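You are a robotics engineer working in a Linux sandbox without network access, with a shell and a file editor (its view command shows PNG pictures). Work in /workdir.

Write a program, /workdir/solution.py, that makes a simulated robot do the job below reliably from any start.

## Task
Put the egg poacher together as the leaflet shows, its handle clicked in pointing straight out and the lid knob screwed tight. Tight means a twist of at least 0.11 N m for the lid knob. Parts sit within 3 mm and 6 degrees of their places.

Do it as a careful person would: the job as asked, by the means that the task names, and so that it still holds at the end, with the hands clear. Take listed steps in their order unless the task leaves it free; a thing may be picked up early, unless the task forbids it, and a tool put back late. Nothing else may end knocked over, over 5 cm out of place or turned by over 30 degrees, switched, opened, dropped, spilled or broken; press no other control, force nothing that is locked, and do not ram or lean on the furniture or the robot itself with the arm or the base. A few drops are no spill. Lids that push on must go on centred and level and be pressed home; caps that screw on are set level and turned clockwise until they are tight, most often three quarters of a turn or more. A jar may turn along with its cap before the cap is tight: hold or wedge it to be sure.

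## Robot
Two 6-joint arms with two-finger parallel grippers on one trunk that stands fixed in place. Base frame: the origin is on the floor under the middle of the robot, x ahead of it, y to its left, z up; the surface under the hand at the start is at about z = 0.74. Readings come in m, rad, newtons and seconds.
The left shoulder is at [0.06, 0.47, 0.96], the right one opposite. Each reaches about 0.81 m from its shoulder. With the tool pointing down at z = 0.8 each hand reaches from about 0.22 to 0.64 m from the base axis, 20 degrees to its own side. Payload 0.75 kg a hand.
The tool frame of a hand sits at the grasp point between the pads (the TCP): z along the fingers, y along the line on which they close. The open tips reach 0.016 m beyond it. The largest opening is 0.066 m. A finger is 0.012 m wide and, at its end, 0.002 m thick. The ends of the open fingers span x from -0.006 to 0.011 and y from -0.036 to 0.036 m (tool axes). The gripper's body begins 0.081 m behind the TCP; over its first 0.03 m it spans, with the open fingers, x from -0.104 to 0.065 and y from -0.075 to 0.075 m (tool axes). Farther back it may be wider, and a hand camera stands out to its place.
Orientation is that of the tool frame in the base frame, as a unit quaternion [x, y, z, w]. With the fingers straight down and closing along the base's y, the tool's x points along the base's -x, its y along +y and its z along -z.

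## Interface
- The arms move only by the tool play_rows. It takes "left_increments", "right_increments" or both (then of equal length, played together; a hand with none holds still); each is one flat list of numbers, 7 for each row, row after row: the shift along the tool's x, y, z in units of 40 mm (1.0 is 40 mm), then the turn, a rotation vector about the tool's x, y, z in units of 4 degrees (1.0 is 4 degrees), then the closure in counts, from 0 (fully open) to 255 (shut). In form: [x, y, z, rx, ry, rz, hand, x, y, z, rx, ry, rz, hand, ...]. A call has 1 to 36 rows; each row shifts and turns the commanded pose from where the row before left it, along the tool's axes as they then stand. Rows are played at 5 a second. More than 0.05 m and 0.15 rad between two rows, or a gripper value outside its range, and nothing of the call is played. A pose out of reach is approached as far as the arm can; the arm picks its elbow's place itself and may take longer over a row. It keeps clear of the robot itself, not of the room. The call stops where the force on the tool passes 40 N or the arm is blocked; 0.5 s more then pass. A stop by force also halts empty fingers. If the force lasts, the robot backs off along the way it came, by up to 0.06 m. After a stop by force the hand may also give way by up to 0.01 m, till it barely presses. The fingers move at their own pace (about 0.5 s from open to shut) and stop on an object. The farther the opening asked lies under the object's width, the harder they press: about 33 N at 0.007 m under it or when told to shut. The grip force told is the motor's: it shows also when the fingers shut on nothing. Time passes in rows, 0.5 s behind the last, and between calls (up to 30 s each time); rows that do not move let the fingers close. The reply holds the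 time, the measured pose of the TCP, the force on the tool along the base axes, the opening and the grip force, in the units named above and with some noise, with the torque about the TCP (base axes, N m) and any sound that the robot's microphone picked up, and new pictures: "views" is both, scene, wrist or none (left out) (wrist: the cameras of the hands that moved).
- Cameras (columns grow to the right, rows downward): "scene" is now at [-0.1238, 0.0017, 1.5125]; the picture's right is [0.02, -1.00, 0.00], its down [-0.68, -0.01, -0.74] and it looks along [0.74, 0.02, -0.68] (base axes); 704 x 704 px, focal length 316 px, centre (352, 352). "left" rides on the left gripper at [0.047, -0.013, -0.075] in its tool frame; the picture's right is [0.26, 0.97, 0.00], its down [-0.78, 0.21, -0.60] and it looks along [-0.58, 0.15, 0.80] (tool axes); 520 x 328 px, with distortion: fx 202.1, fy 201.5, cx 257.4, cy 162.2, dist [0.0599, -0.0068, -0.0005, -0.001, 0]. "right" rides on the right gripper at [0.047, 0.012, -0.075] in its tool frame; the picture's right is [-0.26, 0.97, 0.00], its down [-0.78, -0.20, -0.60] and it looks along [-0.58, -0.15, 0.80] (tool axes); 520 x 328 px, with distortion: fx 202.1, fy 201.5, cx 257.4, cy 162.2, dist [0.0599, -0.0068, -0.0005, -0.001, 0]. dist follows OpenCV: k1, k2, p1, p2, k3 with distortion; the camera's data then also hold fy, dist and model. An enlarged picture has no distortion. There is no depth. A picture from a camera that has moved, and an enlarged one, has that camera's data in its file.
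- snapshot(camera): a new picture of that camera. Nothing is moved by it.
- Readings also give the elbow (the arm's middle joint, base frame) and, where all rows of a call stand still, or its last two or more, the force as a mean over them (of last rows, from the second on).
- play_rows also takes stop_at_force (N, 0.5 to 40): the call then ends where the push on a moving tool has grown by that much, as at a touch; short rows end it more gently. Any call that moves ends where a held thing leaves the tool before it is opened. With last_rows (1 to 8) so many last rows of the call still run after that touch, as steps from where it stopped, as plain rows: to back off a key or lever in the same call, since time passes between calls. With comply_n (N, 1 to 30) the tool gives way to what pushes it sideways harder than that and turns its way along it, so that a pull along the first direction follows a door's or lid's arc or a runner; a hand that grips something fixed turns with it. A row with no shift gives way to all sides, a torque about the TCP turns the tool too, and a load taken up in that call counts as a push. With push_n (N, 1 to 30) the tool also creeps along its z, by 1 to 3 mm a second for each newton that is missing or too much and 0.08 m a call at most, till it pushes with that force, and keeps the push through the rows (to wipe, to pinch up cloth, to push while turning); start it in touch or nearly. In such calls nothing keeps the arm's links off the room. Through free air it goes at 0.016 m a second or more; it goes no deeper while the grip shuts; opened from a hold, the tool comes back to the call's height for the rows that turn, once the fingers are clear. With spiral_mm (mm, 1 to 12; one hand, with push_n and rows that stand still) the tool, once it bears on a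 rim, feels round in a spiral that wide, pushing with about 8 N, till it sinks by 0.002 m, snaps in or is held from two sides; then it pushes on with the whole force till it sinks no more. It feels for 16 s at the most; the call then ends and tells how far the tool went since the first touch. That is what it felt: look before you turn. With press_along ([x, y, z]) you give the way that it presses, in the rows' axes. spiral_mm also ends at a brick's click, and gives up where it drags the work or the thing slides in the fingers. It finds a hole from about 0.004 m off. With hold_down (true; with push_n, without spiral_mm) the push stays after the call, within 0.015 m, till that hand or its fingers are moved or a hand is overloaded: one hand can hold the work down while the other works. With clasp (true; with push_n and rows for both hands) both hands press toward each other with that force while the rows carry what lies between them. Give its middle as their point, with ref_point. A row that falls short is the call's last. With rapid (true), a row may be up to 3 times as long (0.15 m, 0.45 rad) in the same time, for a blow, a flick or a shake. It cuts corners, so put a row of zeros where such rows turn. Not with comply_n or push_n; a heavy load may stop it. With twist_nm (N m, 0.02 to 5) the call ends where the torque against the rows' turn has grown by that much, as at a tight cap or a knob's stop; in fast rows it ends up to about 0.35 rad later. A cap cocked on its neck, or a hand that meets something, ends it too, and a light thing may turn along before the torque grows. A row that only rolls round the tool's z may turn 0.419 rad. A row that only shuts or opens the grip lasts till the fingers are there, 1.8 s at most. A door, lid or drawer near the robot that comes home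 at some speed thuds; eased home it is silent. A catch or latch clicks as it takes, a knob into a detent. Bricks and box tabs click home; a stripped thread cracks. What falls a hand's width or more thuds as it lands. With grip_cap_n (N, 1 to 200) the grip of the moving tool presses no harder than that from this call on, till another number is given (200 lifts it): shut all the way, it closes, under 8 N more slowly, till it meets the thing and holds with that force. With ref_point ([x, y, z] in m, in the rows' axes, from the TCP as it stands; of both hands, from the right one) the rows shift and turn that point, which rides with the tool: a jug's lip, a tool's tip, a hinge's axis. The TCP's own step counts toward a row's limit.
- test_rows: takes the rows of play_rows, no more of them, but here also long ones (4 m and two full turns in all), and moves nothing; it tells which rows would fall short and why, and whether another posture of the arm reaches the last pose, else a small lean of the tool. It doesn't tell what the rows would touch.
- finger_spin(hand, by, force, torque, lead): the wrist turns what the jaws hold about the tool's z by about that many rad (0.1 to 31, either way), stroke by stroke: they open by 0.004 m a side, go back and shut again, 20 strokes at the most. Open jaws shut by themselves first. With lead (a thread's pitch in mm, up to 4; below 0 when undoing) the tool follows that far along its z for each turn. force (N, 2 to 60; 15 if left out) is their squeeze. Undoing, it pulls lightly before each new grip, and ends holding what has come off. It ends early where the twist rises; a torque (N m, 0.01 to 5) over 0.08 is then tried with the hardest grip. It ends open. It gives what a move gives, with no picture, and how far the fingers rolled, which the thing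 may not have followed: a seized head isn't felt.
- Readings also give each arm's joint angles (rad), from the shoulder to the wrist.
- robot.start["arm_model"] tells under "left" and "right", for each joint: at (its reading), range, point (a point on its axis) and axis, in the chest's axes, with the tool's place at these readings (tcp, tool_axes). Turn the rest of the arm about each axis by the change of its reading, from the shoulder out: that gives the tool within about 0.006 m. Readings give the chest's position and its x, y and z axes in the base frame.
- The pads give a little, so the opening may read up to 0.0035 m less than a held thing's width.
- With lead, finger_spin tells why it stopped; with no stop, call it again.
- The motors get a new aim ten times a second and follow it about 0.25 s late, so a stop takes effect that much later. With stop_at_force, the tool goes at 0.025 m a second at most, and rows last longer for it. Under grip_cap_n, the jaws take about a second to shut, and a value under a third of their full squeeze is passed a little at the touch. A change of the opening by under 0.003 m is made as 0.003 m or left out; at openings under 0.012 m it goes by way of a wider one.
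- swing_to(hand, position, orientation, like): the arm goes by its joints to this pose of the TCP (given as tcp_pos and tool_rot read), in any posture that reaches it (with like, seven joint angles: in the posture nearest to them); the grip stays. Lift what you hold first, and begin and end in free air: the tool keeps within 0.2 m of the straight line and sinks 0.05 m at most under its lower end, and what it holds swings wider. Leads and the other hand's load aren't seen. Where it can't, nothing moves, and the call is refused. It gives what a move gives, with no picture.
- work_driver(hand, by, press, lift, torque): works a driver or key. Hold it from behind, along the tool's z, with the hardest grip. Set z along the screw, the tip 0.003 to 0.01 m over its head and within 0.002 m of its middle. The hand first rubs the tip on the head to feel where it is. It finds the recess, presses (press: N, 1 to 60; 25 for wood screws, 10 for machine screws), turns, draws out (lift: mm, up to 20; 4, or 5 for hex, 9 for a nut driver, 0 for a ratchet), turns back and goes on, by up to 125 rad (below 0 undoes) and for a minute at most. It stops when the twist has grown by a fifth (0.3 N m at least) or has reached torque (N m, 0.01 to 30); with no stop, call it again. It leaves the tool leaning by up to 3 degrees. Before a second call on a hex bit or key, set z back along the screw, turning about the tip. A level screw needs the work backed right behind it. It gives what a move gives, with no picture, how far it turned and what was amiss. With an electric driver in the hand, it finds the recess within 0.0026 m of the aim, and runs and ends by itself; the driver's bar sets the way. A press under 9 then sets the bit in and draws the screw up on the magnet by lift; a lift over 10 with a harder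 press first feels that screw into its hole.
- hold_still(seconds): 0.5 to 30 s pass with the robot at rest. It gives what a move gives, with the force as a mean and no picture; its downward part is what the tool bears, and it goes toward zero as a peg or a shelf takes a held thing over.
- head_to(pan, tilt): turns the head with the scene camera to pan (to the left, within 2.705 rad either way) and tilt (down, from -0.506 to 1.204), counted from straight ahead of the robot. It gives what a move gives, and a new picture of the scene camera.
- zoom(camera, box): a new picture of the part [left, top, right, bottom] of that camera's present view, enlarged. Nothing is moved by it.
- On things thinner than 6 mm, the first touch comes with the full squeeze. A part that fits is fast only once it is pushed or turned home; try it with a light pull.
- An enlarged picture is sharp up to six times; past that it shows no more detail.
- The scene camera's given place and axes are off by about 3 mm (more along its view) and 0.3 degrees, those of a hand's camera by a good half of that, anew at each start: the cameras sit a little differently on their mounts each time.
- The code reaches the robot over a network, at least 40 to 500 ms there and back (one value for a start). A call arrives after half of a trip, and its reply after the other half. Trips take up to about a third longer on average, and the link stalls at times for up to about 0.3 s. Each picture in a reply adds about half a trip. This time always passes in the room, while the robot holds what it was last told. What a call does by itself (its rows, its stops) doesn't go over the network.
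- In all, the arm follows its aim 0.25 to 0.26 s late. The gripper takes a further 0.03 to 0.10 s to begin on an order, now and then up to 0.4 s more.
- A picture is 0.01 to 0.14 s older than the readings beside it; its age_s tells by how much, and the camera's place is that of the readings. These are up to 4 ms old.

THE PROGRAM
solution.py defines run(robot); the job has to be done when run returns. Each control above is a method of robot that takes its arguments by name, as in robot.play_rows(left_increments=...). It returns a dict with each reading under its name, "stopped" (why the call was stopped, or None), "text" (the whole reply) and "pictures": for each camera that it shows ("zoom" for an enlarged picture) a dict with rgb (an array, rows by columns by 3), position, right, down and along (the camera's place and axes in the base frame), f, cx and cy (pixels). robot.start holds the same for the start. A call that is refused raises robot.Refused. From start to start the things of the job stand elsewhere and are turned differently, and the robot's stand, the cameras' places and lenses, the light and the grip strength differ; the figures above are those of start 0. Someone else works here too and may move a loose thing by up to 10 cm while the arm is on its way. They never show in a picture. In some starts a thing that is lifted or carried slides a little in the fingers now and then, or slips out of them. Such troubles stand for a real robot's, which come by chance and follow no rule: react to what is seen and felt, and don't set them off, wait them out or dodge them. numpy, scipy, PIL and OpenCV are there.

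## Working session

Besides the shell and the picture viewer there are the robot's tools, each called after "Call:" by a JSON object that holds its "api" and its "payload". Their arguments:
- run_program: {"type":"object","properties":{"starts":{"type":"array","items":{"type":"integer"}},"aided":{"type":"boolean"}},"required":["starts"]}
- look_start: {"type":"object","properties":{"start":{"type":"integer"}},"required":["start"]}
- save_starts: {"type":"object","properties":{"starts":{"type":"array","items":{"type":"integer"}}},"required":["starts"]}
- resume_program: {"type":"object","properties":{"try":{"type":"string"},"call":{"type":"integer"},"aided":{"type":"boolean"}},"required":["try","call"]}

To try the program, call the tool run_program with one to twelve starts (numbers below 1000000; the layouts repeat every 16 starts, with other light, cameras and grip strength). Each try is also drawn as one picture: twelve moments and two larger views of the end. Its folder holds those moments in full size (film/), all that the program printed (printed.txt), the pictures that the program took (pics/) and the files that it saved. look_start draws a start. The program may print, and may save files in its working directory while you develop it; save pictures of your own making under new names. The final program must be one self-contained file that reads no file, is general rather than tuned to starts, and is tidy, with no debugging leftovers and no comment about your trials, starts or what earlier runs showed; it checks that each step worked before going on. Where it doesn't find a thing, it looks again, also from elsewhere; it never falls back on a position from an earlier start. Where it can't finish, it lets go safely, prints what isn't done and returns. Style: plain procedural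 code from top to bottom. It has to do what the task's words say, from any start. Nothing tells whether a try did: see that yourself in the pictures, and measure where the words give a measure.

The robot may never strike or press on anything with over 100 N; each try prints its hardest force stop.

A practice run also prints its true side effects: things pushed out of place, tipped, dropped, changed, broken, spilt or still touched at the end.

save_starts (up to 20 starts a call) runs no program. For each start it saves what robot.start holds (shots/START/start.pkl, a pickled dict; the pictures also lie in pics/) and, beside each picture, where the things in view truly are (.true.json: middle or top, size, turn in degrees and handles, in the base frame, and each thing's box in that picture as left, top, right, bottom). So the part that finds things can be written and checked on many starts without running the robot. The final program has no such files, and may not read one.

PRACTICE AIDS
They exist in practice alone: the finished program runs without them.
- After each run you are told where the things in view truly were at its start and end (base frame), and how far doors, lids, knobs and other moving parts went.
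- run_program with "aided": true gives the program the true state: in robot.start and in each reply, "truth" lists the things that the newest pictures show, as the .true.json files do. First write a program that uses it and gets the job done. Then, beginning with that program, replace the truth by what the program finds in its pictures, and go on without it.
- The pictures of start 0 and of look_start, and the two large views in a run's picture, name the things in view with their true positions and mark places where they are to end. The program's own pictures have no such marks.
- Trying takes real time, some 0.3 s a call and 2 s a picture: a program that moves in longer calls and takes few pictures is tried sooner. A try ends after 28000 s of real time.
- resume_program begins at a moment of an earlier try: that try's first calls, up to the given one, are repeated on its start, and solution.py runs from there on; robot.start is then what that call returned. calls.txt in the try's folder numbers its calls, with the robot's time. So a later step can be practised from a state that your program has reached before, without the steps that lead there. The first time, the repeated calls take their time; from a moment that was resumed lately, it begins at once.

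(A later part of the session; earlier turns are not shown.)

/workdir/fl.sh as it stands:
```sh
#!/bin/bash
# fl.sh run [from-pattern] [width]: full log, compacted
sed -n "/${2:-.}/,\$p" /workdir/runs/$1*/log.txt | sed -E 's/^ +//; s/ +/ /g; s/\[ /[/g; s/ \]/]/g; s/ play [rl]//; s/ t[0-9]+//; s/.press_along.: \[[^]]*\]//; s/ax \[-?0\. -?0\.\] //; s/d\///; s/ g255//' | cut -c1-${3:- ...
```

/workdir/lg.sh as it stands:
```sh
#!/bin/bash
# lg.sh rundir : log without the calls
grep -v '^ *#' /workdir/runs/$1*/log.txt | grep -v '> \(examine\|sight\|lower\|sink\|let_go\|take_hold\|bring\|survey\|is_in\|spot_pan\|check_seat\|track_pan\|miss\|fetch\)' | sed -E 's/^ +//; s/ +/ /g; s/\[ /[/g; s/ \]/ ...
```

```bash
cd /workdir && for d in runs/022*; do echo == $d; grep -a "PRINT\|END\|Error\|^ *> \(shift\|draw\|put_on\|find_from\)" $d/log.txt | sed -E 's/^ +//' | cut -c1-110 | tr '\n' '|'; echo; done; ls -l --time-style=full-iso runs/022*/log.txt
```

```text
== runs/022_start1
> shift cup 4 |> draw_pan [ 476.2 -147.2  749.3] yaw -89.2 ax [0. 0.]|PRINT Mishap: the right hand has missed the pan|> draw_pan [ 476.2 -147.2  749.3] yaw -89.2 ax [0. 0.]|> put_on handle|> shift insert|> put_on insert|> put_on cup 4|> put_on cup 1|PRINT Mishap: the right hand does not get down to the cup 1|> put_on cup 1|PRINT Mishap: the right hand does not get down to the cup 1|> put_on cup 1|> shift cup 2|> put_on cup 2|> shift cup 3|> put_on cup 3|PRINT Mishap: the cup 3 is not where it was|> shift cup 3|PRINT Mishap: the cup 3 is not where it was|> shift cup 3|PRINT Mishap: the cup 3 is not where it was|> shift cup 3|PRINT Mishap: the cup 3 is not where it was|> shift cup 3|PRINT Mishap: the cup 3 is not where it was|> shift cup 3|PRINT Mishap: the cup 3 is not where it was|> put_on cup 3|PRINT Mishap: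 the cup 3 is not where it was|> put_on cup 3|PRINT Mishap: the cup 3 is not where it was|> put_on cup 3|PRINT Mishap: the cup 3 is not where it was|> put_on cup 3|PRINT Mishap: the cup 3 is not where it was|PRINT Not done: the cup 3 is not fitted; the lid is not fitted; the knob is not fitted; the knob is not tight|END real 949s|
== runs/022_start2
> shift cup 4 |> shift knob |> draw_pan [ 462.5 -176.5  749.1] yaw -89.1 ax [0. 0.]|> put_on handle|> shift insert|> put_on insert|> put_on cup 4|> put_on cup 2|> shift cup 1|> put_on cup 1|> shift cup 3|> put_on cup 3|> put_on lid|PRINT Mishap: the right hand was stopped: stopped in row 7 (right hand): the held thing left the tool; the com|> put_on lid|PRINT Mishap: the right hand was stopped: stopped in row 5 (right hand): the held thing left the tool; the com|> put_on lid|> put_on knob|PRINT Mishap: the right hand has lost its grip on the knob|PRINT The egg poacher is put together.|END real 1574s|
== runs/022_start3
> draw_pan [ 459.3 -175.6  749.9] yaw -89.7 ax [0. 0.]|> put_on handle|PRINT Mishap: the handle does not click in|> put_on handle|> shift insert|PRINT Mishap: the left hand was stopped: stopped in row 7 (left hand): the held thing left the tool; the comma|> shift insert|PRINT Mishap: the left hand does not get down to the insert|> shift insert|> put_on insert|PRINT Mishap: the right hand does not get down to the insert|> put_on insert|> put_on cup 4|> shift cup 3|> put_on cup 3|> shift cup 2|> put_on cup 2|> shift cup 1|> put_on cup 1|> put_on lid|> put_on knob|PRINT Mishap: the right hand has lost its grip on the knob|PRINT The egg poacher is put together.|END real 1802s|
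== runs/022_start4
> draw_pan [ 500.9 -238.6  753. ] yaw -19.4 ax [0. 0.]|> put_on handle|PRINT Mishap: the handle does not click in|> put_on handle|PRINT Mishap: the handle does not click in|> put_on handle|PRINT Mishap: the handle does not click in|PRINT While clearing the hands: the right hand was stopped: stopped in row 4 (right hand): the held thing left|> put_on handle|PRINT Mishap: the pan has been moved|> put_on handle|PRINT Mishap: the pan has been moved|> put_on handle|PRINT Mishap: the pan has been moved|> put_on handle|PRINT Mishap: the pan has been moved|> put_on handle|PRINT Mishap: the pan has been moved|> put_on handle|PRINT Mishap: the pan has been moved|> put_on handle|PRINT Mishap: the pan has been moved|> put_on handle|PRINT Mishap: the pan has been moved|> put_on handle|PRINT Mishap: the pan has been moved|> put_on handle|PRINT Mishap: the pan has been moved|PRINT Not done: the handle is not fitted; the insert is not fitted; the cup 1 is not fitted; the cup 2 is not |END real 1162s|
-rw-r--r-- 1 agent agent  97708 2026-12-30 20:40:32.773099973 +0000 runs/022_start1/log.txt
-rw-r--r-- 1 agent agent 123462 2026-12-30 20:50:57.528401748 +0000 runs/022_start2/log.txt
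-rw-r--r-- 1 agent agent 125902 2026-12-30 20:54:46.108411389 +0000 runs/022_start3/log.txt
-rw-r--r-- 1 agent agent 112131 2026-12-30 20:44:05.980384390 +0000 runs/022_start4/log.txt
```

```bash
cd /workdir; ./lg.sh 022_start1 150 | grep -v "^STATE\|_sits_.*True\|^pan \|exam_" | head -95
```

```text
> shift cup 4 
010_see_cup4 score 0.86 [411.7 -204.5 751.2] yaw -19.6 moved [-5.6 -2.2 4.] [0. 0. -8.3] lean [-0.7 -0.3]
011_see_cup4 score 0.74 [412.2 -205.6 751.3] yaw -18.2 moved [0.5 -1.2 0.1] [0. 0. 1.4] lean [-0.8 -1.1]
short [0.1 -0.8 -0.4]
012_load_cup4 score 0.76 grasp changed [-2.9 -0.1 -0.4] [-0. 0.5 0.]
> set_down right [347. -252. 740.] yaw -30.0 ax [0. 0.]
013_load_cup4 score 0.77 grasp changed [0.1 -0. 0.1] [0. 0.2 -0.]
short [0.2 0.2 -0.2]
> draw_pan [476.2 -147.2 749.3] yaw -89.2 ax [0. 0.]
015_see_pan score 0.67 [590.5 -30.6 752.6] yaw -89.2 moved [-1.6 -7.4 3.3] [0. 0. -0.] lean [-0.5 -1.2]
016_see_pan score 0.65 [590.5 -28. 746.8] yaw -89.2 moved [-0. 2.6 -5.8] [0. 0. -0.1] lean [0.1 -0.7]
short [0.1 -0.4 -2.]
PRINT Mishap: the right hand has missed the pan
> clear_hands
> draw_pan [476.2 -147.2 749.3] yaw -89.2 ax [0. 0.]
017_see_pan score 0.67 [587.9 -29.6 750.9] yaw -89.1 moved [-4.2 -6.4 1.6] [0. 0. 0.] lean [-0.1 -0.8]
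018_see_pan score 0.71 [588. -29.6 750.5] yaw -89.1 moved [0.1 0. -0.4] [0. 0. 0.] lean [-0.1 -1.]
short [-0.6 0.2 -1.6]
> click_in_handle
> put_on handle
020_see_pan score 0.70 [475.7 -143.3 751.7] yaw -90.4 moved [-2.3 -4.5 2.7] [0. 0. -1.8] lean [-0. -0.9]
021_see_pan score 0.70 [475.1 -143.2 752.3] yaw -90.3 moved [-0.6 0.1 0.7] [0. 0. 0.1] lean [0. -0.8]
022_see_handle score 0.81 [423.7 -272.3 760.] yaw -91.7 moved [-9.4 -1. 8.4] [0. 0. -2.3] lean [0. -0.8]
023_see_handle score 0.65 [423.8 -272.3 759.9] yaw -91.5 moved [0.1 0. -0.1] [0. 0. 0.3] lean [0. -0.8]
short [-0.5 0.5 0.3]
024_load_handle score 0.68 grasp changed [0.3 -0.8 -0.5] [0. 0.1 -0.1]
025_spot_pan score 0.70 0.70 [0.1 -0.1 0.]
026_load_handle score 0.70 grasp changed [-0.1 0. -0.1] [-0.1 -0.2 -0.1]
short [-0.2 -0. 0.6]
027_load_handle score 0.70 grasp changed [0.2 0.1 -0.1] [-0. 0.2 0.1]
off seat False [0.4 -0.6 14.2 -0. 0. -0.6]
off seat True [3.5 1.7 2.5 0.4 -0.3 -0.9]
> shift insert
029_see_insert score 0.84 [676.5 308.4 754.] yaw 106.5 moved [-0.8 1.9 4.5] [0. 0. 3.2] lean [0.5 3.1]
030_see_insert score 0.88 [676.3 308. 754.4] yaw 106.4 moved [-0.3 -0.4 0.4] [0. 0. -0.2] lean [0.3 3.3]
short [-0.4 -0.3 -0.9]
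031_load_insert score 0.82 grasp changed [-0.5 0.1 0.2] [-0.1 -1.8 0.2]
> set_down left [475. 92. 752.] yaw 90.0 ax [0. 0.]
032_load_insert score 0.83 grasp changed [0.1 0. 0.] [0.1 -0.1 0.1]
short [-0.5 0.7 -1.1]
> put_on insert
035_see_pan score 0.67 [472.2 -142.4 751.5] yaw -87.6 moved [-5.7 -5.2 2.5] [0. 0. 0.1] lean [0.1 -1.1]
036_see_pan score 0.70 [473.5 -143.2 751.8] yaw -87.4 moved [1.2 -0.8 0.4] [0. 0. 0.3] lean [-0.1 -1.5]
037_see_insert score 0.82 [476.2 85.8 751.7] yaw -3.8 moved [-0.1 -5.5 2.1] [0. 0. -1.] lean [-0.4 -1.5]
038_see_insert score 0.82 [476.2 86.6 751.8] yaw -3.9 moved [-0.1 0.8 0.1] [0. 0. -0.1] lean [-0.4 -1.5]
short [-0.7 -0. -0.5]
039_load_insert score 0.83 grasp changed [-0.6 -0.2 0.6] [0.1 -1.6 0.2]
040_spot_pan score 0.57 0.66 [-0.2 -0. 0.]
041_load_insert score 0.78 grasp changed [-0. -0.1 -0.] [-0. -0.2 0.]
short [0.3 -0.5 -1.7]
off seat True [0.9 -0.1 -0.2 0.7 -0.2 -0.3]
off seat True [0.9 -0.1 -0.2 0.7 -0.2 -0.3]
> put_on cup 4
043_see_insert score 0.77 [474.9 -141.8 793.1] yaw 1.3 moved [-1.3 -4.3 1.7] [0. 0. -1.3] lean [-0.2 -1.4]
044_see_insert score 0.76 [473.7 -141.6 794.5] yaw 1.0 moved [-1.2 0.1 1.4] [0. 0. -0.3] lean [0.1 -1.]
045_see_cup4 score 0.80 [344.9 -252.9 740.2] yaw -35.5 moved [-5. -4.4 3.4] [0. 0. -6.8] lean [0.1 -1.]
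046_see_cup4 score 0.77 [345.2 -252.7 739.8] yaw -30.5 moved [0.3 0.2 -0.4] [0. 0. 5.] lean [-0.1 -1.1]
short [0.2 0.5 1.2]
047_load_cup4 score 0.75 grasp changed [-0.8 -0.2 -0.2] [0.1 0.7 0.2]
048_spot_pan score 0.59 0.59 [1.3 -0. 0.]
049_load_cup4 score 0.68 grasp changed [0.1 -0. -0.1] [-0.1 0.3 -0.]
short [-0.4 0. -2.3]
off seat True [-0.3 -0.3 0.7 0.4 -0.4 -0.2]
> put_on cup 1
051_see_insert score 0.71 [472.5 -145.3 792.4] yaw -0.2 moved [-3.5 -6.6 1.2] [0. 0. -1.4] lean [-0.4 -0.4]
052_see_insert score 0.69 [471.8 -145.4 792.4] yaw -0.4 moved [-0.7 -0.1 -0.] [0. 0. -0.2] lean [-0.3 -0.4]
053_see_cup1 score 0.82 [339.7 10.9 739.6] yaw 55.3 moved [-2.5 -2.9 3.] [0. 0. -4.5] lean [-0.3 -0.4]
054_see_cup1 score 0.80 [340.1 11.1 739.9] yaw 55.5 moved [0.4 0.1 0.3] [0. 0. 0.2] lean [-0.2 -0.4]
short [-0.7 -2.2 -6.5]
PRINT Mishap: the right hand does not get down to the cup 1
> clear_hands
> put_on cup 1
056_see_insert score 0.72 [471.8 -145.7 792.] yaw -0.3 moved [-4.3 -7.2 0.7] [0. 0. -1.7] lean [-0.1 -0.4]
057_see_insert score 0.71 [471.7 -145.6 792.2] yaw -0.4 moved [-0.1 0. 0.2] [0. 0. -0.1] lean [-0.1 -0.3]
058_see_cup1 score 0.81 [339.4 11.2 739.7] yaw 55.5 moved [-2.8 -2.6 3.] [0. 0. -4.3] lean [-0.1 -0.3]
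059_see_cup1 score 0.81 [340. 10.9 739.7] yaw 56.2 moved [0.6 -0.3 0.1] [0. 0. 0.7] lean [-0. -0.4]
short [-0.6 -1.2 -5.3]
PRINT Mishap: the right hand does not get down to the cup 1
> clear_hands
> put_on cup 1
061_see_insert score 0.73 [471.7 -145.6 792.1] yaw -0.3 moved [-4.2 -7.2 0.6] [0. 0. -1.6] lean [0. -0.3]
062_see_insert score 0.72 [471.6 -145.8 792.1] yaw -0.4 moved [-0.1 -0.2 0.1] [0. 0. -0.1] lean [-0. -0.3]
063_see_cup1 score 0.81 [339.3 10.8 739.3] yaw 55.2 moved [-3. -3. 2.7] [0. 0. -4.6] lean [0. -0.3]
064_see_cup1 score 0.82 [339.7 10.6 740.] yaw 55.7 moved [0.5 -0.2 0.6] [0. 0. 0.5] lean [0. -0.3]
short [-0.2 -0.5 -3.9]
065_load_cup1 score 0.81 grasp changed [1.4 -0.1 0.3] [-0.1 0.6 0.3]
066_spot_pan score 0.59 0.59 [0.4 0.5 0.]
067_load_cup1 score 0.87 grasp changed [0. 0. 0.2] [-0.1 0.1 0.1]
short [-0.1 0.5 0.2]
off seat True [-0.7 0. 2.9 0.3 -0.2 0.3]
> shift cup 2
070_see_cup2 score 0.88 [329.1 214.8 739.9] yaw 144.8 moved [-2.2 1.1 3.] [0. 0. 7.6] lean [0.3 3.3]
071_see_cup2 score 0.79 [328.5 214.6 740.6] yaw 144.5 moved [-0.5 -0.2 0.7] [0. 0. -0.3] lean [0.4 3.1]
short [-1.5 0.8 -0.1]
072_load_cup2 score 0.87 grasp changed [3.6 0.4 -0.5] [-0.2 1. -0.7]
```

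```bash
cd /workdir && ./fl.sh 022_start1 '016_see_pan' 120 | head -16; ./fl.sh 022_start1 '054_see_cup1' 120 | head -16;  ./lg.sh 022_start1 150 | grep -v "^STATE\|_sits_.*True\|^pan " | sed -n '/> shift cup 3/,$p' | head -22; ls runs/022_start1/d | grep -v pkl | sed -n '80,96p' | tr '\n' ' '
```

```text
016_see_pan score 0.65 [590.5 -28. 746.8] yaw -89.2 moved [-0. 2.6 -5.8] [0. 0. -0.1] lean [0.1 -0.7]
#56 n4 d[0. 0. 0.] g182 -> [491.9 -19.2 855.7] yaw 80.8 ax [-2. -20.] F[-9.3 -7.9 0.] M[0.03 -0.17 0.] op 19.2 
> lower right [491.8 -11.6 810.6] yaw 80.8 ax [3.1 19.7] 
#57 n3 d[2.5 9.2 -12.] g182 -> [494.2 -11.5 843.9] yaw 80.8 ax [-2.3 -20.3] F[-10.2 -7.6 1.2] M[0.06 -0.04 -0.01] op 19.
#58 n3 d[-0.3 1.6 -10.] g182 -> [495.5 -7.4 837.6] yaw 80.3 ax [-3.2 -20.6] F[0.9 -0.1 1.9] M[-0.03 0.13 0.04] op 19.2 
#59 n3 d[-1.9 -2.5 -8.1] g182 -> [494.4 -9. 830.7] yaw 80.5 ax [-3. -20.4] F[3. 1.8 2.4] M[-0.13 0.1 0.06] op 19.2 
#60 n2 d[-1.2 -1.4 -6.] g182 -> [492.7 -10.3 822.7] yaw 80.6 ax [-2.9 -20.4] F[2.5 3.2 2.] M[-0.12 0.11 0.05] op 19.2 
#61 n2 d[-0.2 -0.5 -3.6] g182 -> [493. -10.4 820.4] yaw 80.5 ax [-3.1 -20.3] F[2.5 2.9 2.3] M[-0.15 0.08 0.04] op 19.2 
#62 n2 d[-0.5 -0.6 -2.9] g182 -> [491.9 -11.4 816.9] yaw 80.5 ax [-2.9 -20.3] F[3.3 2.3 1.4] M[-0.18 0.08 0.05] op 19.2 
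#63 n2 d[0.1 -0. -2.5] g182 -> [491.8 -11.5 815.2] yaw 80.7 ax [-3. -20.4] F[2.4 1.5 2.] M[-0.12 0.13 0.04] op 19.2 
#64 n2 d[0.1 -0. -2.5] g182 -> [491.2 -11.6 812.9] yaw 80.5 ax [-2.8 -20.3] F[-6.2 -5.7 2.2] M[0.01 -0.21 -0.03] op 19.2
#65 n2 d[0.4 -0.1 -2.5] g182 -> [491.3 -11.6 812.8] yaw 80.6 ax [-2.7 -20.2] F[-9. -9.1 4.4] M[-0.02 -0.12 -0.02] op 19.
#66 n2 d[0.3 -0.1 -2.5] g182 -> [491.9 -12. 808.6] yaw 80.5 ax [-2.5 -20.1] F[-5.6 -5.9 1.8] M[-0.12 0.09 0.05] op 19.2 
short [0.1 -0.4 -2.]
#67 n4 d[0. 0. 0.] -> [493.6 -14.3 804.2] yaw 80.4 ax [-2.4 -19.9] F[-1.3 -2.9 3.3] M[-0.02 0.02 0.02] op 10.5 
PRINT Mishap: the right hand has missed the pan
054_see_cup1 score 0.80 [340.1 11.1 739.9] yaw 55.5 moved [0.4 0.1 0.3] [0. 0. 0.2] lean [-0.2 -0.4]
#294 n4 d[0. 0. 0.] g181 -> [359. 37.3 825.] yaw -34.7 ax [0.4 -0.4] F[-5.5 -8.4 1.4] M[0.11 -0.05 -0.04] op 19.1 
> lower right [359.7 32.5 786.4] yaw 0.0 
#295 n3 d[2.1 -1.8 -11.6] g181 -> [361.7 37.1 817.6] yaw -34.7 ax [0.2 -0.9] F[1.2 3. 3.3] M[-0.15 0.11 -0.01] op 19.1 
#296 n3 d[-0.6 -2.3 -9.3] g181 -> [360.7 34.1 807.6] yaw -34.6 ax [0.5 -0.] F[-0.2 0.6 1.7] M[-0.03 0.07 -0.01] op 19.1 
#297 n2 d[-0.1 -0.1 -6.4] g181 -> [361.1 34.2 801.9] yaw -34.6 ax [0.5 0.1] F[-1.2 -1.8 1.5] M[-0.1 0.16 -0.01] op 19.1 
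#298 n2 d[-0.6 -0.5 -4.7] g181 -> [361.4 34.6 797.2] yaw -34.6 ax [0.5 -0.] F[1.2 2.3 2.2] M[-0.12 0.15 0.02] op 19.1 
#299 n2 d[-0.9 -1. -3.2] g181 -> [360.8 33.5 792.7] yaw -34.6 ax [0.5 0.1] F[1. 3.8 1.3] M[-0.11 0.14 -0.03] op 19.1 
#300 n2 d[-0.6 -0.5 -2.5] g181 -> [360.3 32.5 788.5] yaw -34.7 ax [0.5 0.2] F[2. 3.9 1.] M[-0.08 0.14 -0.02] op 19.1 
#301 n2 d[-0.4 -0.1 -2.5] g181 -> [360.3 32.5 788.] yaw -34.7 ax [0.5 0.2] F[-0.1 -1.3 2.3] M[-0.11 0.14 -0.01] op 19.1 
#302 n2 d[-0.5 -0.1 -2.5] g181 -> [359. 30.3 779.9] yaw -34.7 ax [0.6 0.3] F[3.7 7.2 0.7] M[-0.11 0.11 -0.03] op 19.1 
short [-0.7 -2.2 -6.5]
PRINT Mishap: the right hand does not get down to the cup 1
> clear_hands
> let_go right
#303 n2 d[0. 0. 5.] g181 -> [358.6 29.8 779.7] yaw -34.7 ax [0.8 0.5] F[2. 5.6 -1.] M[0.14 -0.03 0.] op 19.1 
> shift cup 3
087_see_cup3 score 0.86 [351.9 307. 740.1] yaw -1.7 moved [-3.4 -1.8 3.8] [0. 0. 3.9] lean [0.4 3.]
088_see_cup3 score 0.83 [351.8 306.3 740.] yaw -1.3 moved [-0. -0.7 -0.1] [0. 0. 0.4] lean [0.2 2.9]
short [0.4 -0. 1.2]
089_load_cup3 score 0.72 grasp changed [1.5 -0.2 -0.] [0.1 -0. 0.6]
> set_down left [275. 4. 740.] yaw 0.0 ax [0. 0.]
090_load_cup3 score 0.73 grasp changed [0.4 0.3 -0.6] [0. 0.4 0.1]
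short [-0.4 0.4 0.6]
094_exam_cup3 score 0.90 [277.1 5.8 736.7] yaw -2.5 ax [-0.1 0.1] 0.90
> put_on cup 3
095_see_insert score 0.74 [467.9 -145.2 794.1] yaw 0.4 moved [-4.3 -3.9 2.6] [0. 0. -1.6] lean [-0.3 -0.8]
096_see_insert score 0.71 [468.1 -145. 794.] yaw 0.4 moved [0.1 0.2 -0.] [0. 0. 0.] lean [-0.4 -0.9]
097_see_cup3 score 0.84 [275.7 2.1 738.7] yaw -5.3 moved [-1.4 -3.7 1.9] [0. 0. -2.8] lean [-0.4 -0.9]
098_see_cup3 score 0.18 [275.7 2.1 738.7] yaw -5.3 moved [0. 0. 0.] [0. 0. 0.] lean [-0.4 -0.9]
PRINT Mishap: the cup 3 is not where it was
> clear_hands
102_exam_cup3 score 0.51 [211.4 -15.4 757.8] yaw -0.9 ax [65.5 0.4] 0.52
> shift cup 3
103_see_cup3 score 0.51 [198.7 -20.1 755.1] yaw -0.7 ax [65.3 0.9] moved [-12.6 -4.7 -2.7] [-0.3 -0.2 0.4] lean [0.2 2.9]
104_see_cup3 score 0.28 [198.7 -20.1 755.1] yaw -0.7 ax [65.3 0.9] moved [0. 0. 0.] [0. 0. 0.] lean [0.2 2.9]
PRINT Mishap: the cup 3 is not where it was
> clear_hands
080_see_cup2.jpg 081_load_cup2.jpg 082_spot_pan.jpg 083_load_cup2.jpg 084_sits_cup4.jpg 085_sits_cup1.jpg 086_sits_cup2.jpg 087_see_cup3.jpg 088_see_cup3.jpg 089_load_cup3.jpg 090_load_cup3.jpg 091_sits_cup4.jpg 092_sits_cup1.jpg 093_sits_cup2.jpg 094_exam_cup3.jpg 095_see_insert.jpg 096_see_insert.jpg 
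```

```bash
cd /workdir; ls; wc -l src/*.py; ls runs | tail -20
```

```text
__pycache__
build.py
cl.sh
corr.pkl
dev_tail.py
dv.py
ed.py
fl.sh
g1.py
g2.py
g3.py
g4.py
g5.py
g6.py
g7.py
g8.py
g9.py
geo.py
k1.py
k2.py
kin.py
lg.sh
lib.py
main.py
mont.py
ov.py
pics
rs.py
runs
shots
solution.py
src
start0
t1.py
t10.py
t11.py
t2.py
t3.py
t4.py
t5.py
t6.py
t7.py
t8.py
t9.py
vis.py
vision.py
x1.py
x2.py
x3.py
x4.py
   76 src/a_poses.py
  128 src/b_shapes.py
  160 src/c_pictures.py
  242 src/d_survey.py
  302 src/e_arms.py
  151 src/f_plans.py
   90 src/g_handling.py
  224 src/h_steps.py
 1373 total
007_start9
008_start0
008_start5
009_start0
010_start0
011_start0
012_start0
013_start0
014_start0
015_start0
016_start0
017_start0
018_start0
019_start0
020_start0
021_start0
022_start1
022_start2
022_start3
022_start4
```

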